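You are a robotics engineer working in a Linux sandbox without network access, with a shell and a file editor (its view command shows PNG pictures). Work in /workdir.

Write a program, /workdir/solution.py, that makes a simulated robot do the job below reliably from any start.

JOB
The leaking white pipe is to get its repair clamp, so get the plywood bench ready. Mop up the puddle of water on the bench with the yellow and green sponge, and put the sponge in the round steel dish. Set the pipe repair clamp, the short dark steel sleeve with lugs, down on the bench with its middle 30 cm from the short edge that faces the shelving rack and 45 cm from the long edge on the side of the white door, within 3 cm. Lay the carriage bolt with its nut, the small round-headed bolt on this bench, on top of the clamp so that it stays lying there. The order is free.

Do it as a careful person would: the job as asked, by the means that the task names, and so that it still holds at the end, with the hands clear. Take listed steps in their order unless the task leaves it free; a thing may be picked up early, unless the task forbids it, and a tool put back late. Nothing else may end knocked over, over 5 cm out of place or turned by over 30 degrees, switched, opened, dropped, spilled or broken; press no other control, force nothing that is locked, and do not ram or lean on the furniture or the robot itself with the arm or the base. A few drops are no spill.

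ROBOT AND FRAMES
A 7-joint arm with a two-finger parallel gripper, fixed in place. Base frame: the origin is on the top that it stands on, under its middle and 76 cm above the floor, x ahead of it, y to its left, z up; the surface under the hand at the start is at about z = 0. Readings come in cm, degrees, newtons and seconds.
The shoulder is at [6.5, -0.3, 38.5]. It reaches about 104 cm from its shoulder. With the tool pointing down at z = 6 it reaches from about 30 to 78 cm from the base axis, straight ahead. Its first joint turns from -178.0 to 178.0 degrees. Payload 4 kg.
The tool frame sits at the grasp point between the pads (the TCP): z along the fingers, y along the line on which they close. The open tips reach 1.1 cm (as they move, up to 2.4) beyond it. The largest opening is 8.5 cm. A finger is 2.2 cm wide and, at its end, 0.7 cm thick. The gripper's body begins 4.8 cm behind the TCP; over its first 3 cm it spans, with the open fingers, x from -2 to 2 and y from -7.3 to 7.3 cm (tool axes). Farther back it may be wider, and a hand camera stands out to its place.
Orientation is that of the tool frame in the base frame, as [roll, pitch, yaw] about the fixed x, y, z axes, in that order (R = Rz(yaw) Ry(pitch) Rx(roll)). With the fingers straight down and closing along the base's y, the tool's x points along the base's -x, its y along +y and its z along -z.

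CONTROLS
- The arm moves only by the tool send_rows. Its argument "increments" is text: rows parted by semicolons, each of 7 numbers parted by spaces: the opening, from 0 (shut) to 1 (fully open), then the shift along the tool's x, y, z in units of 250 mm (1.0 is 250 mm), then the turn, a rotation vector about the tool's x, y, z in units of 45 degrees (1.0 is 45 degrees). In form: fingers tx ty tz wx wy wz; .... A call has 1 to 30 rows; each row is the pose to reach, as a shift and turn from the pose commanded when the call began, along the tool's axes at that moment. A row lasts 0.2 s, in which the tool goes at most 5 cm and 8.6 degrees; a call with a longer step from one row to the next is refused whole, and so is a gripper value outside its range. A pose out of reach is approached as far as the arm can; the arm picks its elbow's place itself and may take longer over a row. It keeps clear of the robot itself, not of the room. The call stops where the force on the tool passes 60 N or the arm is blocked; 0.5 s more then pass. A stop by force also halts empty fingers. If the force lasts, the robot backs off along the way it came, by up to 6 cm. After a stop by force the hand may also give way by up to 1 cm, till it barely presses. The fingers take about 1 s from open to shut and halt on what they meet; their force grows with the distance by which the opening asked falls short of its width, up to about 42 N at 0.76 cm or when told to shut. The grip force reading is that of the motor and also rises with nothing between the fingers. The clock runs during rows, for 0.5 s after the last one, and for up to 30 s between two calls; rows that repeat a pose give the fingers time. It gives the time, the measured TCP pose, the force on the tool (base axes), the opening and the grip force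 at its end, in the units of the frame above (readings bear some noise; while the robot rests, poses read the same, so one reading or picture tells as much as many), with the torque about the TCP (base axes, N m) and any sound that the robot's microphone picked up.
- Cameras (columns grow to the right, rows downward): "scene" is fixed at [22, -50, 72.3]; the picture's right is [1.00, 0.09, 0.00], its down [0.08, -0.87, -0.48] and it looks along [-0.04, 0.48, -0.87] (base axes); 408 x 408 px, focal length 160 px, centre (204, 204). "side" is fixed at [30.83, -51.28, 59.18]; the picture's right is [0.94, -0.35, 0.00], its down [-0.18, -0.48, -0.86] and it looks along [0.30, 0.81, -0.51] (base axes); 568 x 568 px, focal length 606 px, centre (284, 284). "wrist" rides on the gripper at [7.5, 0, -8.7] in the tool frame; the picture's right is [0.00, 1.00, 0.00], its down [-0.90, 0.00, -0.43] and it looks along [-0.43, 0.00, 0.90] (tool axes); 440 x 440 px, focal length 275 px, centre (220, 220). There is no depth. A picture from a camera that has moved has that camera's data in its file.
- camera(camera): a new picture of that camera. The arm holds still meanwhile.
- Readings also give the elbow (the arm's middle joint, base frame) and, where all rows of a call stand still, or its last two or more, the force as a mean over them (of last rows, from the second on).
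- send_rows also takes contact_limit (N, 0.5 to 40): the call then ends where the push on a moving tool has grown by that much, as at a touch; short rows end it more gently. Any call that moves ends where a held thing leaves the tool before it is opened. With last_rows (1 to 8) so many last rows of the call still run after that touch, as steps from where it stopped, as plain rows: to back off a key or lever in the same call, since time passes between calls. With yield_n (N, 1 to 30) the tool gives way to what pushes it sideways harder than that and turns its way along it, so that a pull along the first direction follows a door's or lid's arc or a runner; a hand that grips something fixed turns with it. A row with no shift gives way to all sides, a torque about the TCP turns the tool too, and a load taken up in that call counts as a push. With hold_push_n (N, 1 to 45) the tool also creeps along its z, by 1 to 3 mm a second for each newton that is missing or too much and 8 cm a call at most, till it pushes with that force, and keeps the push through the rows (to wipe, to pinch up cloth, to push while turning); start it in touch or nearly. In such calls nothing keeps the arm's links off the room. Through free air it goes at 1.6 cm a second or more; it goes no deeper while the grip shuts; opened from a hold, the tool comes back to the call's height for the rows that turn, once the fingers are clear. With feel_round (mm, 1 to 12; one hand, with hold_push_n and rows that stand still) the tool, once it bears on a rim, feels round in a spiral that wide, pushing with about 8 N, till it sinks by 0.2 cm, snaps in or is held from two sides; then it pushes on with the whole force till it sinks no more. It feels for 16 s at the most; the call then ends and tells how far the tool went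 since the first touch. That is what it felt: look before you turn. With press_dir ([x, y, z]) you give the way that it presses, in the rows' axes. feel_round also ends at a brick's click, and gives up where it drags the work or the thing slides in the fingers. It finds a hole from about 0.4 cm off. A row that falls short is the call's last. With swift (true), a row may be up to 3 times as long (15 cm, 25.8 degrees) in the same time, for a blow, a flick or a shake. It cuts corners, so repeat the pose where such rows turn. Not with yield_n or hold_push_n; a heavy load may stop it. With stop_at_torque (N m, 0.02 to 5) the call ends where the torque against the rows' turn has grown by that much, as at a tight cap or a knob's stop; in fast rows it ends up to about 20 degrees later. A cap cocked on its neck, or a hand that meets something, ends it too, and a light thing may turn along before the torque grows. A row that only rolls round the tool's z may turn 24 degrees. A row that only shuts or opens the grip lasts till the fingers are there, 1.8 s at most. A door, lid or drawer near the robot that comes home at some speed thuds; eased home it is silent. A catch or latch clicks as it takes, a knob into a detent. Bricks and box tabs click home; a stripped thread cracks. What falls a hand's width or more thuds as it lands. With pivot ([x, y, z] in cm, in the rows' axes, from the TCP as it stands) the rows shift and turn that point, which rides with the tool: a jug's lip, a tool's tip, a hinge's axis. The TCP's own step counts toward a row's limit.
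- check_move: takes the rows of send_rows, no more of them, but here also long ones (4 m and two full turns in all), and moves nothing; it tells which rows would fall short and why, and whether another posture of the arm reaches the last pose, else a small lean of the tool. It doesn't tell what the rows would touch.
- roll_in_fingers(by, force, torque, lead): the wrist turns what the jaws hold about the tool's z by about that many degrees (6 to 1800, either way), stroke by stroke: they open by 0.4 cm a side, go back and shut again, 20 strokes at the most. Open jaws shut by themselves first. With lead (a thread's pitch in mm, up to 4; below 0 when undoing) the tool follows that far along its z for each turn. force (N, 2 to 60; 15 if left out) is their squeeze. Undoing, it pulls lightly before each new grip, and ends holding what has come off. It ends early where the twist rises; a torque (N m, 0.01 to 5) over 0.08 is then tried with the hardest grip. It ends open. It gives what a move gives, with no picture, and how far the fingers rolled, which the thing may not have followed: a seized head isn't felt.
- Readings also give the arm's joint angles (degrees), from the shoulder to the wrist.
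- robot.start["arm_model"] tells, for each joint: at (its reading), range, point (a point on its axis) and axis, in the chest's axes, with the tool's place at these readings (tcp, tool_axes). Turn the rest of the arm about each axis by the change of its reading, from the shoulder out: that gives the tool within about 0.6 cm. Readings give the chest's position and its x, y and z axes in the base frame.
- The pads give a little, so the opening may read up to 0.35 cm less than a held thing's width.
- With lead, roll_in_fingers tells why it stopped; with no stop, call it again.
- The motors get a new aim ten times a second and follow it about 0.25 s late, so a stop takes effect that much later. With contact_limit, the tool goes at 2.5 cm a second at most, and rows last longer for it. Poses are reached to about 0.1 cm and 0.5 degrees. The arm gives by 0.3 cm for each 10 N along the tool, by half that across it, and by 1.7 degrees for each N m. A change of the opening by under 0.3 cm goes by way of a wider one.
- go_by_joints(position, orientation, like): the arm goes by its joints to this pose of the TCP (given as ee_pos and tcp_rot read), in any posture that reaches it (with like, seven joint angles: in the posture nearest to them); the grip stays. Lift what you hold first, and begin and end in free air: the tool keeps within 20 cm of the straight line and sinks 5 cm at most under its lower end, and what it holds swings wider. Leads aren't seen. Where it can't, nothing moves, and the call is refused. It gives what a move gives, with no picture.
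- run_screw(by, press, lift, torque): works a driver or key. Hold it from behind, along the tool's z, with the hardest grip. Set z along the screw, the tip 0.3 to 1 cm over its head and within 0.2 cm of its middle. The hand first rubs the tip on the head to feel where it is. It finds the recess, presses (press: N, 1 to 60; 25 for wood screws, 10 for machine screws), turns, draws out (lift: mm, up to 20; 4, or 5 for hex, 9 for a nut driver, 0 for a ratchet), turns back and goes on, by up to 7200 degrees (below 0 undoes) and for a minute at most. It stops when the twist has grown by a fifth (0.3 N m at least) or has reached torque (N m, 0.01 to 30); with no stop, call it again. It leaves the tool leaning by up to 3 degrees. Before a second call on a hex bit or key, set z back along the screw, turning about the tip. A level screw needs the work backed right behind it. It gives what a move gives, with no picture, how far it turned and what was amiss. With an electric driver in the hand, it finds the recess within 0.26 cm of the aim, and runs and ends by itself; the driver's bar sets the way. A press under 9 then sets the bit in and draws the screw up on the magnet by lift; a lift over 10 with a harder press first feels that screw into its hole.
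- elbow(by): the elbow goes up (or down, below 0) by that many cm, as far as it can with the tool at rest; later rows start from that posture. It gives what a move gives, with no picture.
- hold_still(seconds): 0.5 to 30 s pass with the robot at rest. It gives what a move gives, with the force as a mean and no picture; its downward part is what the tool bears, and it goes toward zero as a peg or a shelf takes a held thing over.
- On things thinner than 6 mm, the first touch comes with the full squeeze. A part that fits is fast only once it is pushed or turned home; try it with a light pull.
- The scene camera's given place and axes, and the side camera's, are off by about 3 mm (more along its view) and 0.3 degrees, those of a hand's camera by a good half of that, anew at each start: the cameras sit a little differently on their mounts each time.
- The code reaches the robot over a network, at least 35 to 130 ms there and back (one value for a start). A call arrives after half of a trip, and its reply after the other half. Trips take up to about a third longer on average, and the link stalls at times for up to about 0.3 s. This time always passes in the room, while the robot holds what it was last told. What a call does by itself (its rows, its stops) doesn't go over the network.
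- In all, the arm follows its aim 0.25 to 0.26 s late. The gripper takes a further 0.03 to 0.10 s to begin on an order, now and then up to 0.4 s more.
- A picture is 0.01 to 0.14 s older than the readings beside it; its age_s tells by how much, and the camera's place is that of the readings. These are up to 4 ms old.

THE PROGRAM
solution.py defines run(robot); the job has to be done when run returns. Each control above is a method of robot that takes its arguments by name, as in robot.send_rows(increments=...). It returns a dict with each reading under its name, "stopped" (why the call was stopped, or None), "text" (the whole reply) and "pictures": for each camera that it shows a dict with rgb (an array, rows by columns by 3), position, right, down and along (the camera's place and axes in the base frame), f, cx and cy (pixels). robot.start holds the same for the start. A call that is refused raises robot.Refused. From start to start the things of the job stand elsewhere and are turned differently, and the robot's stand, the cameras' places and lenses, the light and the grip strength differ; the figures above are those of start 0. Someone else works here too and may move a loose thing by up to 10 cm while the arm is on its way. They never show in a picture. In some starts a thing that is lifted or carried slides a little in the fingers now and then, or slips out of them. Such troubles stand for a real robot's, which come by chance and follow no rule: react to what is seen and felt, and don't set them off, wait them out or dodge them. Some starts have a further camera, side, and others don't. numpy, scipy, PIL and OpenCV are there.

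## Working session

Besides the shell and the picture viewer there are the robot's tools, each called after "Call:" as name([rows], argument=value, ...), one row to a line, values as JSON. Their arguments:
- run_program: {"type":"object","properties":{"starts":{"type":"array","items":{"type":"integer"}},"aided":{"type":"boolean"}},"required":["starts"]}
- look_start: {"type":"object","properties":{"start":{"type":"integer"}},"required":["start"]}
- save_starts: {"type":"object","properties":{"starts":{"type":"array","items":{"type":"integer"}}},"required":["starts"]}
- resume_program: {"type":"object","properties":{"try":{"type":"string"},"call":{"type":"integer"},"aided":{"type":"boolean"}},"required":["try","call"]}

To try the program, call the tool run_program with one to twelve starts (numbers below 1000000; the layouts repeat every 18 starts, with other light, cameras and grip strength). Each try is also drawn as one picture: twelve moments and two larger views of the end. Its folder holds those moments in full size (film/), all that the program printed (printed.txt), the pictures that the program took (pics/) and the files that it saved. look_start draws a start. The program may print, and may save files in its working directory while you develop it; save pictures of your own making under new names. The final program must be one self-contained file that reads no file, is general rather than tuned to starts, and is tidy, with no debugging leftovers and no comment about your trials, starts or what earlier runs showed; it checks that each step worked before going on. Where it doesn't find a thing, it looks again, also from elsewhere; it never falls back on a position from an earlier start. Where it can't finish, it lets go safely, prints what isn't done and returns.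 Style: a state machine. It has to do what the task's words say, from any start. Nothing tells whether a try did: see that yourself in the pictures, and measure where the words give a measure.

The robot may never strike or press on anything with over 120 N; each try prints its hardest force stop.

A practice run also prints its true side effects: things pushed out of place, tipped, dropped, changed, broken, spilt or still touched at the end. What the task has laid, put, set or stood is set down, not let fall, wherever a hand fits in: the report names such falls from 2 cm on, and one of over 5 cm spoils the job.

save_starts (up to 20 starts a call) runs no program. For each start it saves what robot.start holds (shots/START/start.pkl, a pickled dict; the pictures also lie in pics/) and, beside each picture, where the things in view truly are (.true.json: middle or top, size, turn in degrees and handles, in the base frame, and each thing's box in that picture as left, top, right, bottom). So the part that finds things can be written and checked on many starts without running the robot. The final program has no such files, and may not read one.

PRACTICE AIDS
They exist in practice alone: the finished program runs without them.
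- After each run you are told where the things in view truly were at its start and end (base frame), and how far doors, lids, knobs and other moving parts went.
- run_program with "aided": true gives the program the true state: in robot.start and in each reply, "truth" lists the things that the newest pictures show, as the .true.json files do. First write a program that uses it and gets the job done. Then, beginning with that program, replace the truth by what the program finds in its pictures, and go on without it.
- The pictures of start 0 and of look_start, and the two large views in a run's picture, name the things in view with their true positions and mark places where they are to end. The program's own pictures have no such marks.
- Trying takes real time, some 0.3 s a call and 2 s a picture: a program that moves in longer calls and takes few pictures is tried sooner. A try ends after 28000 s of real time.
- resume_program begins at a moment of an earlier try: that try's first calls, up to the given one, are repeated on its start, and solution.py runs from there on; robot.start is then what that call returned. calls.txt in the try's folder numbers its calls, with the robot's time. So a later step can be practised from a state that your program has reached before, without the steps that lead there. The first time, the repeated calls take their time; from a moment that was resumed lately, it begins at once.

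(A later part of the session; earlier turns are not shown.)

Call:
run_program(starts=[126,131,166,128,172,195,180,186,142,124,153,127])

```text
start 126: the program ran to its end; ended at 168 s after 88 calls; force stops 0; side effects: none; picture: runs/024_start126/film.png
truly, at the start (base frame, cm): sponge middle [53.5, 34.7, 1.6]; steel parts dish middle [45.0, 15.7, 2.1], turned 118.0 degrees; pipe repair clamp middle [77.0, 0.3, 0.5], turned -141.0 degrees; plywood bench top top [25.5, 11.3, 0.0], turned -135.0 degrees; carriage bolt middle [68.3, 9.0, 0.9], turned -135.0 degrees; capped plastic pipe middle [62.9, -15.2, 1.7], turned -55.0 degrees; hose connector release collar middle [42.1, -29.6, 1.7], slid to -0.0 (shut 0.0, open 0.4); hose quick connector middle [41.0, -30.4, 1.7], turned -56.0 degrees; red supply valve lever middle [37.0, -38.4, 13.1], turned to 0.0 degrees (shut 0.0, open 90.0); pipe repair clamp sprung half middle [77.3, -0.1, 3.0], turned to 16.4 degrees (shut 0.0, open 60.0); orange bucket middle [61.0, -13.5, -20.7], turned -173.0 degrees; 3/8 inch hex nut middle [69.5, 10.1, 0.7], turned -135.0 degrees; deep 9/16 inch socket middle [77.9, 14.2, 3.2], turned -123.0 degrees; blue bleed cock middle [26.1, -51.5, 12.5], turned to 0.0 degrees (shut 0.0, open 90.0)
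truly, at the end (base frame, cm): sponge middle [45.1, 15.9, 3.0]; steel parts dish middle [45.0, 15.7, 2.1], turned 118.0 degrees; pipe repair clamp middle [73.5, 28.7, 0.5], turned -68.0 degrees; plywood bench top top [25.5, 11.3, 0.0], turned -135.0 degrees; carriage bolt middle [73.1, 28.7, 4.1], turned 29.0 degrees; 3/8 inch hex nut middle [74.6, 29.5, 4.3], turned 27.0 degrees; pipe repair clamp sprung half middle [74.0, 28.9, 3.0], turned to 16.1 degrees (shut 0.0, open 60.0); short 5/8 inch socket middle [81.2, 18.8, 4.2], turned -135.0 degrees; ratchet square drive middle [81.2, 18.8, 2.8], turned to -0.0 degrees (shut 0.0, open 360.0); deep 9/16 inch socket middle [77.9, 14.2, 3.2], turned -123.0 degrees; ratchet wrench middle [88.2, 18.2, 1.1], turned -5.0 degrees; wrench sliding jaw middle [83.1, 11.5, 0.6], slid to 2.05 (shut 0.0, open 2.2); wrench thumb screw middle [84.8, 12.9, 0.5], turned to 2170.6 degrees (shut 0.0, open 2276.0); adjustable wrench middle [88.7, 12.7, 0.5], turned 177.0 degrees
truly, parts that move: hose connector release collar slides from 0 (shut) to 4 (open) mm: -0 at the start, -0 to -0 on the way, -0 at the end; red supply valve lever turns from 0 (shut) to 90 (open) degrees: 0 at the start, 0 to 0 on the way, 0 at the end; pipe repair clamp sprung half turns from 0 (shut) to 60 (open) degrees: 16.4 at the start, 16.1 to 16.6 on the way, 16.1 at the end; blue bleed cock turns from 0 (shut) to 90 (open) degrees: 0 at the start, 0 to 0 on the way, 0 at the end; ratchet square drive turns from 0 (shut) to 360 (open) degrees: -0 at the start, -0 to -0 on the way, -0 at the end; wrench sliding jaw slides from 0 (shut) to 22 (open) mm: 20.5 at the start, 20.5 to 20.5 on the way, 20.5 at the end; wrench thumb screw turns from 0 (shut)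 to 2276 (open) degrees: 2170.6 at the start, 2170.6 to 2170.6 on the way, 2170.6 at the end; ratchet reversing lever turns from -25 (shut) to 25 (open) degrees: -25 at the start, -25 to -25 on the way, -25 at the end
The bench is ready.

start 131: the program ran to its end; ended at 161 s after 84 calls; force stops 0; side effects: none; picture: runs/024_start131/film.png
truly, at the start (base frame, cm): sponge middle [55.6, 37.8, 1.6]; steel parts dish middle [35.5, 25.9, 2.1], turned 28.0 degrees; pipe repair clamp middle [80.5, 3.9, 0.5], turned -141.0 degrees; plywood bench top top [29.0, 14.9, 0.0], turned -135.0 degrees; carriage bolt middle [71.9, 12.5, 0.9], turned -135.0 degrees
truly, at the end (base frame, cm): sponge middle [35.7, 25.9, 3.0]; steel parts dish middle [35.5, 25.9, 2.1], turned 28.0 degrees; pipe repair clamp middle [76.9, 32.2, 0.5], turned -65.0 degrees; plywood bench top top [29.0, 14.9, 0.0], turned -135.0 degrees; carriage bolt middle [76.5, 32.0, 4.1], turned 26.0 degrees; 3/8 inch hex nut middle [78.0, 32.7, 4.3], turned 25.0 degrees; pipe repair clamp sprung half middle [77.4, 32.4, 3.0], turned to 16.1 degrees (shut 0.0, open 60.0); short 5/8 inch socket middle [84.8, 22.3, 4.2], turned -135.0 degrees; ratchet square drive middle [84.8, 22.3, 2.8], turned to -0.0 degrees (shut 0.0, open 360.0); deep 9/16 inch socket middle [81.5, 17.7, 3.2], turned -123.0 degrees; ratchet wrench middle [91.7, 21.7, 1.1], turned -5.0 degrees; wrench sliding jaw middle [86.6, 15.0, 0.6], slid to 2.05 (shut 0.0, open 2.2); wrench thumb screw middle [88.3, 16.4, 0.5], turned to 2170.6 degrees (shut 0.0, open 2276.0); adjustable wrench middle [92.2, 16.3, 0.5], turned 177.0 degrees
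truly, parts that move: ratchet square drive turns from 0 (shut) to 360 (open) degrees: -0 at the start, -0 to -0 on the way, -0 at the end; wrench sliding jaw slides from 0 (shut) to 22 (open) mm: 20.5 at the start, 20.5 to 20.5 on the way, 20.5 at the end; wrench thumb screw turns from 0 (shut) to 2276 (open) degrees: 2170.6 at the start, 2170.6 to 2170.6 on the way, 2170.6 at the end; pipe repair clamp sprung half turns from 0 (shut) to 60 (open) degrees: 16.4 at the start, 16.1 to 16.7 on the way, 16.1 at the end; hose connector release collar slides from 0 (shut) to 4 (open) mm: -0 at the start, -0 to -0 on the way, -0 at the end; ratchet reversing lever turns from -25 (shut) to 25 (open) degrees: -25 at the start, -25 to -25 on the way, -25 at the end
The bench is ready.

start 166: the program ran to its end; ended at 176 s after 98 calls; force stops 0; side effects: none; picture: runs/024_start166/film.png
truly, at the start (base frame, cm): sponge middle [68.8, 49.6, 1.6]; steel parts dish middle [52.2, 21.8, 2.1], turned 12.0 degrees; pipe repair clamp middle [80.5, 3.9, 0.5], turned -141.0 degrees; plywood bench top top [29.0, 14.9, 0.0], turned -135.0 degrees; carriage bolt middle [71.9, 12.5, 0.9], turned -135.0 degrees
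truly, at the end (base frame, cm): sponge middle [52.3, 22.0, 3.0]; steel parts dish middle [52.2, 21.8, 2.1], turned 12.0 degrees; pipe repair clamp middle [76.6, 32.3, 0.5], turned -65.0 degrees; plywood bench top top [29.0, 14.9, 0.0], turned -135.0 degrees; carriage bolt middle [76.7, 32.4, 4.1], turned 29.0 degrees; 3/8 inch hex nut middle [78.1, 33.1, 4.3], turned 30.0 degrees; pipe repair clamp sprung half middle [77.1, 32.6, 3.0], turned to 16.1 degrees (shut 0.0, open 60.0); short 5/8 inch socket middle [84.8, 22.3, 4.2], turned -135.0 degrees; ratchet square drive middle [84.8, 22.3, 2.8], turned to -0.0 degrees (shut 0.0, open 360.0); deep 9/16 inch socket middle [81.5, 17.7, 3.2], turned -123.0 degrees; ratchet wrench middle [91.7, 21.7, 1.1], turned -5.0 degrees; wrench sliding jaw middle [86.6, 15.0, 0.6], slid to 2.05 (shut 0.0, open 2.2); wrench thumb screw middle [88.3, 16.4, 0.5], turned to 2170.6 degrees (shut 0.0, open 2276.0); adjustable wrench middle [92.2, 16.3, 0.5], turned 177.0 degrees
truly, parts that move: ratchet square drive turns from 0 (shut) to 360 (open) degrees: -0 at the start, -0 to -0 on the way, -0 at the end; wrench sliding jaw slides from 0 (shut) to 22 (open) mm: 20.5 at the start, 20.5 to 20.5 on the way, 20.5 at the end; wrench thumb screw turns from 0 (shut) to 2276 (open) degrees: 2170.6 at the start, 2170.6 to 2170.6 on the way, 2170.6 at the end; pipe repair clamp sprung half turns from 0 (shut) to 60 (open) degrees: 16.4 at the start, 16.1 to 16.7 on the way, 16.1 at the end; hose connector release collar slides from 0 (shut) to 4 (open) mm: -0 at the start, -0 to -0 on the way, -0 at the end; ratchet reversing lever turns from -25 (shut) to 25 (open) degrees: -25 at the start, -25 to -25 on the way, -25 at the end
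The bench is ready.

start 128: the program ran to its end; ended at 182 s after 96 calls; force stops 0; side effects: none; picture: runs/024_start128/film.png
truly, at the start (base frame, cm): sponge middle [63.5, 50.2, 1.6]; steel parts dish middle [40.7, 18.1, 2.1], turned 14.0 degrees; pipe repair clamp middle [80.5, 3.9, 0.5], turned -141.0 degrees; plywood bench top top [29.0, 14.9, 0.0], turned -135.0 degrees; carriage bolt middle [71.9, 12.5, 0.9], turned -135.0 degrees; 3/8 inch hex nut middle [73.0, 13.7, 0.7], turned -135.0 degrees; capped plastic pipe middle [66.4, -11.7, 1.7], turned -55.0 degrees; deep 9/16 inch socket middle [81.5, 17.7, 3.2], turned -123.0 degrees; pipe repair clamp sprung half middle [80.9, 3.4, 3.0], turned to 16.4 degrees (shut 0.0, open 60.0); short 5/8 inch socket middle [84.8, 22.3, 4.2], turned -135.0 degrees; ratchet square drive middle [84.8, 22.3, 2.8], turned to -0.0 degrees (shut 0.0, open 360.0)
truly, at the end (base frame, cm): sponge middle [40.9, 18.8, 3.0]; steel parts dish middle [40.7, 18.1, 2.1], turned 14.0 degrees; pipe repair clamp middle [76.5, 32.6, 0.5], turned -65.0 degrees; plywood bench top top [29.0, 14.9, 0.0], turned -135.0 degrees; carriage bolt middle [76.2, 32.5, 4.1], turned 27.0 degrees; 3/8 inch hex nut middle [77.6, 33.3, 4.3], turned 27.0 degrees; pipe repair clamp sprung half middle [77.0, 32.9, 3.0], turned to 16.0 degrees (shut 0.0, open 60.0); short 5/8 inch socket middle [84.8, 22.3, 4.2], turned -135.0 degrees; ratchet square drive middle [84.8, 22.3, 2.8], turned to -0.0 degrees (shut 0.0, open 360.0); deep 9/16 inch socket middle [81.5, 17.7, 3.2], turned -123.0 degrees; ratchet wrench middle [91.7, 21.7, 1.1], turned -5.0 degrees; wrench sliding jaw middle [86.6, 15.0, 0.6], slid to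 2.05 (shut 0.0, open 2.2); wrench thumb screw middle [88.3, 16.4, 0.5], turned to 2170.6 degrees (shut 0.0, open 2276.0); adjustable wrench middle [92.2, 16.3, 0.5], turned 177.0 degrees
truly, parts that move: pipe repair clamp sprung half turns from 0 (shut) to 60 (open) degrees: 16.4 at the start, 15.2 to 17.4 on the way, 16 at the end; ratchet square drive turns from 0 (shut) to 360 (open) degrees: -0 at the start, -0 to -0 on the way, -0 at the end; wrench sliding jaw slides from 0 (shut) to 22 (open) mm: 20.5 at the start, 20.5 to 20.5 on the way, 20.5 at the end; wrench thumb screw turns from 0 (shut) to 2276 (open) degrees: 2170.6 at the start, 2170.6 to 2170.6 on the way, 2170.6 at the end; hose connector release collar slides from 0 (shut) to 4 (open) mm: -0 at the start, -0 to -0 on the way, -0 at the end; ratchet reversing lever turns from -25 (shut) to 25 (open) degrees: -25 at the start, -25 to -25 on the way, -25 at the end
The bench is ready.

start 172: the program ran to its end; ended at 180 s after 97 calls; force stops 0; side effects: none; picture: runs/024_start172/film.png
truly, at the start (base frame, cm): sponge middle [72.2, 43.6, 1.6]; steel parts dish middle [38.4, 15.4, 2.1], turned -130.0 degrees; pipe repair clamp middle [77.0, 7.4, 0.5], turned -141.0 degrees; plywood bench top top [25.5, 18.4, 0.0], turned -135.0 degrees; carriage bolt middle [68.3, 16.0, 0.9], turned -135.0 degrees; red supply valve lever middle [37.0, -31.4, 13.1], turned to 0.0 degrees (shut 0.0, open 90.0); hose connector release collar middle [42.1, -22.5, 1.7], slid to -0.0 (shut 0.0, open 0.4); capped plastic pipe middle [62.9, -8.2, 1.7], turned -55.0 degrees; hose quick connector middle [41.0, -23.3, 1.7], turned -56.0 degrees; pipe repair clamp sprung half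 middle [77.3, 7.0, 3.0], turned to 16.4 degrees (shut 0.0, open 60.0)
truly, at the end (base frame, cm): sponge middle [38.6, 15.6, 3.0]; steel parts dish middle [38.4, 15.4, 2.1], turned -130.0 degrees; pipe repair clamp middle [73.4, 35.8, 0.5], turned -63.0 degrees; plywood bench top top [25.5, 18.4, 0.0], turned -135.0 degrees; carriage bolt middle [73.3, 35.8, 4.1], turned 27.0 degrees; 3/8 inch hex nut middle [74.8, 36.5, 4.3], turned 27.0 degrees; pipe repair clamp sprung half middle [73.8, 36.1, 3.0], turned to 16.1 degrees (shut 0.0, open 60.0); short 5/8 inch socket middle [81.2, 25.9, 4.2], turned -135.0 degrees; ratchet square drive middle [81.2, 25.9, 2.8], turned to -0.0 degrees (shut 0.0, open 360.0); deep 9/16 inch socket middle [77.9, 21.3, 3.2], turned -123.0 degrees; ratchet wrench middle [88.2, 25.3, 1.1], turned -5.0 degrees; wrench sliding jaw middle [83.1, 18.5, 0.6], slid to 2.05 (shut 0.0, open 2.2); wrench thumb screw middle [84.8, 19.9, 0.5], turned to 2170.6 degrees (shut 0.0, open 2276.0); adjustable wrench middle [88.7, 19.8, 0.5], turned 177.0 degrees
truly, parts that move: red supply valve lever turns from 0 (shut) to 90 (open) degrees: 0 at the start, 0 to 0 on the way, 0 at the end; hose connector release collar slides from 0 (shut) to 4 (open) mm: -0 at the start, -0 to -0 on the way, -0 at the end; pipe repair clamp sprung half turns from 0 (shut) to 60 (open) degrees: 16.4 at the start, 15.7 to 16.5 on the way, 16.1 at the end; ratchet square drive turns from 0 (shut) to 360 (open) degrees: -0 at the start, -0 to -0 on the way, -0 at the end; wrench sliding jaw slides from 0 (shut) to 22 (open) mm: 20.5 at the start, 20.5 to 20.5 on the way, 20.5 at the end; wrench thumb screw turns from 0 (shut) to 2276 (open) degrees: 2170.6 at the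 start, 2170.6 to 2170.6 on the way, 2170.6 at the end; ratchet reversing lever turns from -25 (shut) to 25 (open) degrees: -25 at the start, -25 to -25 on the way, -25 at the end
The bench is ready.

start 195: the program ran to its end; ended at 176 s after 85 calls; force stops 0; side effects: none; picture: runs/024_start195/film.png
truly, at the start (base frame, cm): sponge middle [55.4, 51.1, 1.6]; steel parts dish middle [6.7, 32.7, 2.1], turned 55.0 degrees; pipe repair clamp middle [52.3, 3.9, 0.5], turned -141.0 degrees; carriage bolt middle [43.6, 12.5, 0.9], turned -135.0 degrees; deep 9/16 inch socket middle [53.2, 17.7, 3.2], turned -123.0 degrees; short 5/8 inch socket middle [56.5, 22.3, 4.2], turned -135.0 degrees; ratchet square drive middle [56.5, 22.3, 2.8], turned to -0.0 degrees (shut 0.0, open 360.0); pipe repair clamp sprung half middle [52.6, 3.4, 3.0], turned to 16.4 degrees (shut 0.0, open 60.0); wrench sliding jaw middle [58.3, 15.0, 0.6], slid to 2.05 (shut 0.0, open 2.2); 3/8 inch hex nut middle [44.8, 13.7, 0.7], turned -135.0 degrees; wrench thumb screw middle [60.0, 16.4, 0.5], turned to 2170.6 degrees (shut 0.0, open 2276.0); ratchet wrench middle [63.5, 21.7, 1.1], turned -5.0 degrees; adjustable wrench middle [63.9, 16.3, 0.5], turned 177.0 degrees; capped plastic pipe middle [38.1, -11.7, 1.7], turned -55.0 degrees
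truly, at the end (base frame, cm): sponge middle [6.7, 33.0, 3.0]; steel parts dish middle [6.7, 32.7, 2.1], turned 55.0 degrees; pipe repair clamp middle [48.8, 32.3, 0.5], turned -54.0 degrees; carriage bolt middle [48.3, 31.9, 4.1], turned 36.0 degrees; 3/8 inch hex nut middle [49.6, 32.9, 4.3], turned 36.0 degrees; pipe repair clamp sprung half middle [49.2, 32.6, 3.0], turned to 16.0 degrees (shut 0.0, open 60.0); short 5/8 inch socket middle [56.5, 22.3, 4.2], turned -135.0 degrees; ratchet square drive middle [56.5, 22.3, 2.8], turned to -0.0 degrees (shut 0.0, open 360.0); deep 9/16 inch socket middle [53.2, 17.7, 3.2], turned -123.0 degrees; ratchet wrench middle [63.5, 21.7, 1.1], turned -5.0 degrees; wrench sliding jaw middle [58.3, 15.0, 0.6], slid to 2.05 (shut 0.0, open 2.2); wrench thumb screw middle [60.0, 16.4, 0.5], turned to 2170.6 degrees (shut 0.0, open 2276.0); adjustable wrench middle [63.9, 16.3, 0.5], turned 177.0 degrees
truly, parts that move: ratchet square drive turns from 0 (shut) to 360 (open) degrees: -0 at the start, -0 to -0 on the way, -0 at the end; pipe repair clamp sprung half turns from 0 (shut) to 60 (open) degrees: 16.4 at the start, 16 to 16.6 on the way, 16 at the end; wrench sliding jaw slides from 0 (shut) to 22 (open) mm: 20.5 at the start, 20.5 to 20.5 on the way, 20.5 at the end; wrench thumb screw turns from 0 (shut) to 2276 (open) degrees: 2170.6 at the start, 2170.6 to 2170.6 on the way, 2170.6 at the end; hose connector release collar slides from 0 (shut) to 4 (open) mm: -0 at the start, -0 to -0 on the way, -0 at the end; ratchet reversing lever turns from -25 (shut) to 25 (open) degrees: -25 at the start, -25 to -25 on the way, -25 at the end
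The bench is ready.

start 180: the program ran to its end; ended at 164 s after 84 calls; force stops 0; side effects: none; picture: runs/024_start180/film.png
truly, at the start (base frame, cm): sponge middle [53.5, 34.7, 1.6]; steel parts dish middle [45.0, 15.7, 2.1], turned 118.0 degrees; pipe repair clamp middle [77.0, 0.3, 0.5], turned -141.0 degrees; plywood bench top top [25.5, 11.3, 0.0], turned -135.0 degrees; carriage bolt middle [68.3, 9.0, 0.9], turned -135.0 degrees; 3/8 inch hex nut middle [69.5, 10.1, 0.7], turned -135.0 degrees; capped plastic pipe middle [62.9, -15.2, 1.7], turned -55.0 degrees; pipe repair clamp sprung half middle [77.3, -0.1, 3.0], turned to 16.4 degrees (shut 0.0, open 60.0); deep 9/16 inch socket middle [77.9, 14.2, 3.2], turned -123.0 degrees; short 5/8 inch socket middle [81.2, 18.8, 4.2], turned -135.0 degrees; ratchet square drive middle [81.2, 18.8, 2.8], turned to -0.0 degrees (shut 0.0, open 360.0); wrench sliding jaw middle [83.1, 11.5, 0.6], slid to 2.05 (shut 0.0, open 2.2); wrench thumb screw middle [84.8, 12.9, 0.5], turned to 2170.6 degrees (shut 0.0, open 2276.0); ratchet wrench middle [88.2, 18.2, 1.1], turned -5.0 degrees; adjustable wrench middle [88.7, 12.7, 0.5], turned 177.0 degrees; hose connector release collar middle [42.1, -29.6, 1.7], slid to -0.0 (shut 0.0, open 0.4)
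truly, at the end (base frame, cm): sponge middle [44.7, 15.6, 3.0]; steel parts dish middle [45.0, 15.7, 2.1], turned 118.0 degrees; pipe repair clamp middle [73.0, 28.2, 0.5], turned -67.0 degrees; plywood bench top top [25.5, 11.3, 0.0], turned -135.0 degrees; carriage bolt middle [72.9, 28.1, 4.1], turned 22.0 degrees; 3/8 inch hex nut middle [74.4, 28.7, 4.3], turned 22.0 degrees; pipe repair clamp sprung half middle [73.5, 28.4, 3.0], turned to 16.0 degrees (shut 0.0, open 60.0); short 5/8 inch socket middle [81.2, 18.8, 4.2], turned -135.0 degrees; ratchet square drive middle [81.2, 18.8, 2.8], turned to -0.0 degrees (shut 0.0, open 360.0); deep 9/16 inch socket middle [77.9, 14.2, 3.2], turned -123.0 degrees; ratchet wrench middle [88.2, 18.2, 1.1], turned -5.0 degrees; wrench sliding jaw middle [83.1, 11.5, 0.6], slid to 2.05 (shut 0.0, open 2.2); wrench thumb screw middle [84.8, 12.9, 0.5], turned to 2170.6 degrees (shut 0.0, open 2276.0); adjustable wrench middle [88.7, 12.7, 0.5], turned 177.0 degrees
truly, parts that move: pipe repair clamp sprung half turns from 0 (shut) to 60 (open) degrees: 16.4 at the start, 16 to 16.6 on the way, 16 at the end; ratchet square drive turns from 0 (shut) to 360 (open) degrees: -0 at the start, -0 to -0 on the way, -0 at the end; wrench sliding jaw slides from 0 (shut) to 22 (open) mm: 20.5 at the start, 20.5 to 20.5 on the way, 20.5 at the end; wrench thumb screw turns from 0 (shut) to 2276 (open) degrees: 2170.6 at the start, 2170.6 to 2170.6 on the way, 2170.6 at the end; hose connector release collar slides from 0 (shut) to 4 (open) mm: -0 at the start, -0 to -0 on the way, -0 at the end; ratchet reversing lever turns from -25 (shut) to 25 (open) degrees: -25 at the start, -25 to -25 on the way, -25 at the end
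The bench is ready.

start 186: the program ran to its end; ended at 183 s after 98 calls; force stops 0; side effects: none; picture: runs/024_start186/film.png
truly, at the start (base frame, cm): sponge middle [69.1, 35.6, 1.6]; steel parts dish middle [39.3, 39.3, 2.1], turned -149.0 degrees; pipe repair clamp middle [77.0, 7.4, 0.5], turned -141.0 degrees; plywood bench top top [25.5, 18.4, 0.0], turned -135.0 degrees; carriage bolt middle [68.3, 16.0, 0.9], turned -135.0 degrees
truly, at the end (base frame, cm): sponge middle [39.4, 39.4, 3.0]; steel parts dish middle [39.3, 39.3, 2.1], turned -149.0 degrees; pipe repair clamp middle [73.5, 35.8, 0.5], turned -62.0 degrees; plywood bench top top [25.5, 18.4, 0.0], turned -135.0 degrees; carriage bolt middle [73.3, 35.9, 4.2], turned 28.0 degrees; 3/8 inch hex nut middle [74.7, 36.6, 4.3], turned 28.0 degrees; pipe repair clamp sprung half middle [74.0, 36.0, 3.0], turned to 16.2 degrees (shut 0.0, open 60.0); short 5/8 inch socket middle [81.2, 25.8, 4.2], turned -135.0 degrees; ratchet square drive middle [81.2, 25.8, 2.8], turned to -0.0 degrees (shut 0.0, open 360.0); deep 9/16 inch socket middle [77.9, 21.3, 3.2], turned -123.0 degrees; ratchet wrench middle [88.2, 25.3, 1.1], turned -5.0 degrees; wrench sliding jaw middle [83.1, 18.5, 0.6], slid to 2.05 (shut 0.0, open 2.2); wrench thumb screw middle [84.8, 19.9, 0.5], turned to 2170.6 degrees (shut 0.0, open 2276.0); adjustable wrench middle [88.7, 19.8, 0.5], turned 177.0 degrees
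truly, parts that move: ratchet square drive turns from 0 (shut) to 360 (open) degrees: -0 at the start, -0 to -0 on the way, -0 at the end; wrench sliding jaw slides from 0 (shut) to 22 (open) mm: 20.5 at the start, 20.5 to 20.5 on the way, 20.5 at the end; wrench thumb screw turns from 0 (shut) to 2276 (open) degrees: 2170.6 at the start, 2170.6 to 2170.6 on the way, 2170.6 at the end; pipe repair clamp sprung half turns from 0 (shut) to 60 (open) degrees: 16.4 at the start, 15.3 to 16.9 on the way, 16.2 at the end; hose connector release collar slides from 0 (shut) to 4 (open) mm: -0 at the start, -0 to -0 on the way, -0 at the end; ratchet reversing lever turns from -25 (shut) to 25 (open) degrees: -25 at the start, -25 to -25 on the way, -25 at the end
The bench is ready.

start 142: the program ran to its end; ended at 183 s after 94 calls; force stops 0; side effects: none; picture: runs/024_start142/film.png
truly, at the start (base frame, cm): sponge middle [65.6, 61.2, 1.6]; steel parts dish middle [29.9, 8.3, 2.1], turned 33.0 degrees; pipe repair clamp middle [73.5, 3.9, 0.5], turned -141.0 degrees; plywood bench top top [21.9, 14.9, 0.0], turned -135.0 degrees; carriage bolt middle [64.8, 12.5, 0.9], turned -135.0 degrees
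truly, at the end (base frame, cm): sponge middle [29.5, 8.2, 3.0]; steel parts dish middle [29.9, 8.3, 2.1], turned 33.0 degrees; pipe repair clamp middle [69.7, 32.3, 0.5], turned -62.0 degrees; plywood bench top top [21.9, 14.9, 0.0], turned -135.0 degrees; carriage bolt middle [69.3, 32.1, 4.1], turned 28.0 degrees; 3/8 inch hex nut middle [70.7, 32.9, 4.3], turned 28.0 degrees; pipe repair clamp sprung half middle [70.1, 32.5, 3.0], turned to 16.0 degrees (shut 0.0, open 60.0); short 5/8 inch socket middle [77.7, 22.3, 4.2], turned -135.0 degrees; ratchet square drive middle [77.7, 22.3, 2.8], turned to -0.0 degrees (shut 0.0, open 360.0); deep 9/16 inch socket middle [74.4, 17.7, 3.2], turned -123.0 degrees; ratchet wrench middle [84.7, 21.7, 1.1], turned -5.0 degrees; wrench sliding jaw middle [79.6, 15.0, 0.6], slid to 2.05 (shut 0.0, open 2.2); wrench thumb screw middle [81.2, 16.4, 0.5], turned to 2170.6 degrees (shut 0.0, open 2276.0); adjustable wrench middle [85.1, 16.3, 0.5], turned 177.0 degrees
truly, parts that move: ratchet square drive turns from 0 (shut) to 360 (open) degrees: -0 at the start, -0 to -0 on the way, -0 at the end; wrench sliding jaw slides from 0 (shut) to 22 (open) mm: 20.5 at the start, 20.5 to 20.5 on the way, 20.5 at the end; wrench thumb screw turns from 0 (shut) to 2276 (open) degrees: 2170.6 at the start, 2170.6 to 2170.6 on the way, 2170.6 at the end; pipe repair clamp sprung half turns from 0 (shut) to 60 (open) degrees: 16.4 at the start, 16 to 16.6 on the way, 16 at the end; hose connector release collar slides from 0 (shut) to 4 (open) mm: -0 at the start, -0 to -0 on the way, -0 at the end; red supply valve lever turns from 0 (shut) to 90 (open) degrees: 0 at the start, 0 to 0 on the way, 0 at the end; ratchet reversing lever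 turns from -25 (shut) to 25 (open) degrees: -25 at the start, -25 to -25 on the way, -25 at the end
The bench is ready.

start 124: the program ran to its end; ended at 179 s after 96 calls; force stops 0; side effects: none; picture: runs/024_start124/film.png
truly, at the start (base frame, cm): sponge middle [65.6, 61.2, 1.6]; steel parts dish middle [29.9, 8.3, 2.1], turned 33.0 degrees; pipe repair clamp middle [73.5, 3.9, 0.5], turned -141.0 degrees; plywood bench top top [21.9, 14.9, 0.0], turned -135.0 degrees; carriage bolt middle [64.8, 12.5, 0.9], turned -135.0 degrees; 3/8 inch hex nut middle [66.0, 13.7, 0.7], turned -135.0 degrees
truly, at the end (base frame, cm): sponge middle [29.7, 8.7, 3.0]; steel parts dish middle [29.9, 8.3, 2.1], turned 33.0 degrees; pipe repair clamp middle [69.9, 32.8, 0.5], turned -63.0 degrees; plywood bench top top [21.9, 14.9, 0.0], turned -135.0 degrees; carriage bolt middle [69.5, 32.7, 4.1], turned 28.0 degrees; 3/8 inch hex nut middle [71.0, 33.4, 4.3], turned 28.0 degrees; pipe repair clamp sprung half middle [70.3, 33.0, 3.0], turned to 16.2 degrees (shut 0.0, open 60.0); short 5/8 inch socket middle [77.7, 22.3, 4.2], turned -135.0 degrees; ratchet square drive middle [77.7, 22.3, 2.8], turned to -0.0 degrees (shut 0.0, open 360.0); deep 9/16 inch socket middle [74.4, 17.7, 3.2], turned -123.0 degrees; ratchet wrench middle [84.7, 21.7, 1.1], turned -5.0 degrees; wrench sliding jaw middle [79.6, 15.0, 0.6], slid to 2.05 (shut 0.0, open 2.2); wrench thumb screw middle [81.2, 16.4, 0.5], turned to 2170.6 degrees (shut 0.0, open 2276.0); adjustable wrench middle [85.1, 16.3, 0.5], turned 177.0 degrees
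truly, parts that move: ratchet square drive turns from 0 (shut) to 360 (open) degrees: -0 at the start, -0 to -0 on the way, -0 at the end; wrench sliding jaw slides from 0 (shut) to 22 (open) mm: 20.5 at the start, 20.5 to 20.5 on the way, 20.5 at the end; wrench thumb screw turns from 0 (shut) to 2276 (open) degrees: 2170.6 at the start, 2170.6 to 2170.6 on the way, 2170.6 at the end; pipe repair clamp sprung half turns from 0 (shut) to 60 (open) degrees: 16.4 at the start, 16.2 to 16.6 on the way, 16.2 at the end; hose connector release collar slides from 0 (shut) to 4 (open) mm: -0 at the start, -0 to -0 on the way, -0 at the end; ratchet reversing lever turns from -25 (shut) to 25 (open) degrees: -25 at the start, -25 to -25 on the way, -25 at the end
The bench is ready.

start 153: the program ran to its end; ended at 190 s after 99 calls; force stops 0; side effects: none; picture: runs/024_start153/film.png
truly, at the start (base frame, cm): sponge middle [50.1, 57.6, 1.6]; steel parts dish middle [45.5, 31.1, 2.1], turned -157.0 degrees; pipe repair clamp middle [73.5, -3.2, 0.5], turned -141.0 degrees; plywood bench top top [21.9, 7.8, 0.0], turned -135.0 degrees; carriage bolt middle [64.8, 5.4, 0.9], turned -135.0 degrees; 3/8 inch hex nut middle [66.0, 6.6, 0.7], turned -135.0 degrees; deep 9/16 inch socket middle [74.4, 10.7, 3.2], turned -123.0 degrees; pipe repair clamp sprung half middle [73.8, -3.6, 3.0], turned to 16.4 degrees (shut 0.0, open 60.0); capped plastic pipe middle [59.3, -18.8, 1.7], turned -55.0 degrees; short 5/8 inch socket middle [77.7, 15.2, 4.2], turned -135.0 degrees; ratchet square drive middle [77.7, 15.2, 2.8], turned to -0.0 degrees (shut 0.0, open 360.0); wrench sliding jaw middle [79.6, 7.9, 0.6], slid to 2.05 (shut 0.0, open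 2.2); wrench thumb screw middle [81.2, 9.3, 0.5], turned to 2170.6 degrees (shut 0.0, open 2276.0)
truly, at the end (base frame, cm): sponge middle [45.7, 31.1, 3.0]; steel parts dish middle [45.5, 31.1, 2.1], turned -157.0 degrees; pipe repair clamp middle [69.5, 25.0, 0.5], turned -68.0 degrees; plywood bench top top [21.9, 7.8, 0.0], turned -135.0 degrees; carriage bolt middle [69.2, 24.9, 4.1], turned 21.0 degrees; 3/8 inch hex nut middle [70.7, 25.5, 4.3], turned 22.0 degrees; pipe repair clamp sprung half middle [70.0, 25.2, 3.0], turned to 16.0 degrees (shut 0.0, open 60.0); short 5/8 inch socket middle [77.7, 15.2, 4.2], turned -135.0 degrees; ratchet square drive middle [77.7, 15.2, 2.8], turned to -0.0 degrees (shut 0.0, open 360.0); deep 9/16 inch socket middle [74.4, 10.7, 3.2], turned -123.0 degrees; ratchet wrench middle [84.7, 14.7, 1.1], turned -5.0 degrees; wrench sliding jaw middle [79.6, 7.9, 0.6], slid to 2.05 (shut 0.0, open 2.2); wrench thumb screw middle [81.2, 9.3, 0.5], turned to 2170.6 degrees (shut 0.0, open 2276.0); adjustable wrench middle [85.1, 9.2, 0.5], turned 177.0 degrees
truly, parts that move: pipe repair clamp sprung half turns from 0 (shut) to 60 (open) degrees: 16.4 at the start, 16 to 16.7 on the way, 16 at the end; ratchet square drive turns from 0 (shut) to 360 (open) degrees: -0 at the start, -0 to -0 on the way, -0 at the end; wrench sliding jaw slides from 0 (shut) to 22 (open) mm: 20.5 at the start, 20.5 to 20.5 on the way, 20.5 at the end; wrench thumb screw turns from 0 (shut) to 2276 (open) degrees: 2170.6 at the start, 2170.6 to 2170.6 on the way, 2170.6 at the end; hose connector release collar slides from 0 (shut) to 4 (open) mm: -0 at the start, -0 to -0 on the way, -0 at the end; ratchet reversing lever turns from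 -25 (shut) to 25 (open) degrees: -25 at the start, -25 to -25 on the way, -25 at the end
The bench is ready.

start 127: the program ran to its end; ended at 162 s after 83 calls; force stops 0; side effects: none; picture: runs/024_start127/film.png
truly, at the start (base frame, cm): sponge middle [52.1, 52.5, 1.6]; steel parts dish middle [40.2, 28.1, 2.1], turned 103.0 degrees; pipe repair clamp middle [69.9, 7.4, 0.5], turned -141.0 degrees; plywood bench top top [18.4, 18.4, 0.0], turned -135.0 degrees; carriage bolt middle [61.3, 16.0, 0.9], turned -135.0 degrees; 3/8 inch hex nut middle [62.4, 17.2, 0.7], turned -135.0 degrees; deep 9/16 inch socket middle [70.9, 21.3, 3.2], turned -123.0 degrees; pipe repair clamp sprung half middle [70.3, 7.0, 3.0], turned to 16.4 degrees (shut 0.0, open 60.0); short 5/8 inch socket middle [74.2, 25.9, 4.2], turned -135.0 degrees; ratchet square drive middle [74.2, 25.9, 2.8], turned to -0.0 degrees (shut 0.0, open 360.0); capped plastic pipe middle [55.8, -8.2, 1.7], turned -55.0 degrees; wrench sliding jaw middle [76.0, 18.5, 0.6], slid to 2.05 (shut 0.0, open 2.2); wrench thumb screw middle [77.7, 19.9, 0.5], turned to 2170.6 degrees (shut 0.0, open 2276.0); ratchet wrench middle [81.1, 25.3, 1.1], turned -5.0 degrees; adjustable wrench middle [81.6, 19.8, 0.5], turned 177.0 degrees
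truly, at the end (base frame, cm): sponge middle [40.1, 28.2, 3.0]; steel parts dish middle [40.2, 28.1, 2.1], turned 103.0 degrees; pipe repair clamp middle [65.9, 35.6, 0.5], turned -59.0 degrees; plywood bench top top [18.4, 18.4, 0.0], turned -135.0 degrees; carriage bolt middle [65.8, 35.5, 4.1], turned 32.0 degrees; 3/8 inch hex nut middle [67.2, 36.4, 4.3], turned 32.0 degrees; pipe repair clamp sprung half middle [66.4, 35.9, 3.0], turned to 16.0 degrees (shut 0.0, open 60.0); short 5/8 inch socket middle [74.2, 25.9, 4.2], turned -135.0 degrees; ratchet square drive middle [74.2, 25.9, 2.8], turned to -0.0 degrees (shut 0.0, open 360.0); deep 9/16 inch socket middle [70.9, 21.3, 3.2], turned -123.0 degrees; ratchet wrench middle [81.1, 25.3, 1.1], turned -5.0 degrees; wrench sliding jaw middle [76.0, 18.5, 0.6], slid to 2.05 (shut 0.0, open 2.2); wrench thumb screw middle [77.7, 19.9, 0.5], turned to 2170.6 degrees (shut 0.0, open 2276.0); adjustable wrench middle [81.6, 19.8, 0.5], turned 177.0 degrees
truly, parts that move: pipe repair clamp sprung half turns from 0 (shut) to 60 (open) degrees: 16.4 at the start, 16 to 16.5 on the way, 16 at the end; ratchet square drive turns from 0 (shut) to 360 (open) degrees: -0 at the start, -0 to -0 on the way, -0 at the end; wrench sliding jaw slides from 0 (shut) to 22 (open) mm: 20.5 at the start, 20.5 to 20.5 on the way, 20.5 at the end; wrench thumb screw turns from 0 (shut) to 2276 (open) degrees: 2170.6 at the start, 2170.6 to 2170.6 on the way, 2170.6 at the end; hose connector release collar slides from 0 (shut) to 4 (open) mm: -0 at the start, -0 to -0 on the way, -0 at the end; ratchet reversing lever turns from -25 (shut) to 25 (open) degrees: -25 at the start, -25 to -25 on the way, -25 at the end
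The bench is ready.
```

```bash
cd /workdir && ls && ls runs | tail -10 && cat rv.py && cat d22.py && cat mv.py
```

```text
bf.py
d1.py
d10.py
d11.py
d12.py
d13.py
d14.py
d15.py
d16.py
d17.py
d18.py
d19.py
d2.py
d20.py
d21.py
d22.py
d23.py
d24.py
d25.py
d3.py
d4.py
d5.py
d6.py
d7.py
d8.py
d9.py
dbg.py
dev.py
dv.py
e1.py
e2.py
e3.py
e4.py
e5.py
ed.py
inj.py
lv.py
mk.sh
mki.sh
mont.py
mv.py
pics
plan.py
runs
rv.py
shots
show.py
sm.py
solution.py
src
src_v1
src_v2
start0
t1.py
t2.py
t3.py
tri.py
v
vv.py
x1.py
x2.py
xl.py
024_start127
024_start128
024_start131
024_start142
024_start153
024_start166
024_start172
024_start180
024_start186
024_start195
# result montage: puddle before, after (2 views), sponge in dish, bolt on clamp
from dev import *
from mv import truth
cols=[]
for r in sys.argv[1:]:
    n=int(r.split('start')[1]); d,L,view=runlog(r); B=Place(*d['bench']); g=Grid.around(Place(d['puddle'].mean(0),B.angle),9.45,.1)
    iw=[i for i,e in enumerate(L) if e['state']=='inspect_water']; cs=[i for i,e in enumerate(L) if e['state']=='check_sponge'][-1]; cc=[i for i,e in enumerate(L) if e['state']=='check_clamp'][-1]
    def st(v): 
        a=cv2.remap(v.rgb,v.pixels(g.points),None,cv2.INTER_CUBIC); m=np.median(a.reshape(-1,3),0); return u8(128+(a-m)*2.5+(m-m.mean())*.5)[::-1]
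    ims=[lab(st(view(iw[1])),n),st(view(iw[-2])),st(view(iw[-1]))]
    ims.append(ortho(view(cs),Grid.around(Place(L[cs]['places']['dish'][0]),9.45,.1),3))
    c=L[cc]['places']['clamp']; ims.append(ortho(view(cc),Grid.around(Place(c[0],c[1]-90),4.725,.05),3.5))
    cols.append(np.vstack([cv2.resize(np.ascontiguousarray(i),(190,190)) for i in ims]))
cv2.imwrite('v/t.png',np.hstack(cols))
from d19 import *
# all detectors on logged views, with extra gain: compare with the places logged
exec(open('src/g_job.py').read())
gain=float(sys.argv[1])
for r in sys.argv[2:]:
    d,L,view=runlog(r); n=int(r.split('start')[1]); T=truth(n); TBn=TB(n)
    for e in L: e['pic']['rgb']=np.clip(e['pic']['rgb']*gain,0,255)
    V=[view(i) for i,e in enumerate(L) if e['state']=='survey']; B=fit_edges(fit_bench(View(L[0]['pic'])),V); o=['goal %.1f'%apart(B.point(46,-7),TBn.point(46,-7))]
    for t,k in((SPONGE,'sponge'),(DISH,'steel parts dish'),(CLAMP,'pipe repair clamp'),(BOLT,'carriage bolt'),(PIPE_TOP,None)):
        F=[p for p in (t.find(v,whole(B)) for v in V) if p]; p=max(F,key=lambda p:p.score,default=None)
        o.append('-' if p is None else f"{p.score:.2f}"+(f"/{apart(p.at,T[k]['centre']):.1f}" if k else f"/{TBn.local(p.at)[1]:.0f}"))
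    I=[i for i,e in enumerate(L) if e['state'] in('inspect_water','map_puddle','check_water')]; G=np.split(I,np.where(np.diff(I)>1)[0]+1)
    g=Grid.around(Place(TBn.point(15,-24.5)),18,.2); core=g.distance(g.place.at)<4; o.append('|')
    for ii in G:
        wet,lit=water_map([view(i) for i in ii],g); wet&=g.shrink(lit,.4)&g.grow(core,3.); o.append('%.1f'%g.area(g.grow(g.shrink(wet,.4),.4)))
    o.append('|')
    for st,t in(('take_clamp',CLAMP),('take_bolt',BOLT),('check_clamp',CLAMP)):
        i=[i for i,e in enumerate(L) if e['state']==st]
        if not i: continue
        i=i[-1]; q=Place(*L[i]['places'][t.name]); v=view(i); p=t.find(v,around(q.at,14)); o.append('-' if p is None else f"{p.score:.2f}/{apart(p.at,q.at):.1f}")
    if p: o.append('m%.2f'%mark_on_sleeve(v,p))
    print(r[5:],*o)
# per run: error of the goal, things found away from the layout's start place, remaining wet area
from dev import *
import json,re
def truth(n):
    T={}
    for f in glob.glob(f'shots/{n%18}/pics/*.true.json'):
        for t in json.load(open(f))['things']: T[t['name']]=t
    return T
if __name__=='__main__':
  for r in sys.argv[1:]:
    n=int(r.split('start')[1]); T=truth(n); d,L,view=runlog(r); b=T['plywood bench top']; B=Place(np.array(b['top']),b['yaw']+180)
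    o=[]
    for nm,k in(('sponge','sponge'),('dish','steel parts dish'),('clamp','pipe repair clamp'),('bolt','carriage bolt')):
        m=re.search(rf'   {nm} \(\[(.*?), (.*?),',open(r+'/events.txt').read())
        if m and k in T and apart([float(m.group(1)),float(m.group(2))],T[k]['centre'])>1: o.append(f"{nm} MOVED {m.groups()} {T[k]['centre']}")
    g=B.point(46,-21.9); print(r[5:],'goal',g[:2].round(1),'est err',round(apart(Place(*d['bench']).point(46,-7),g),2),*o)
```

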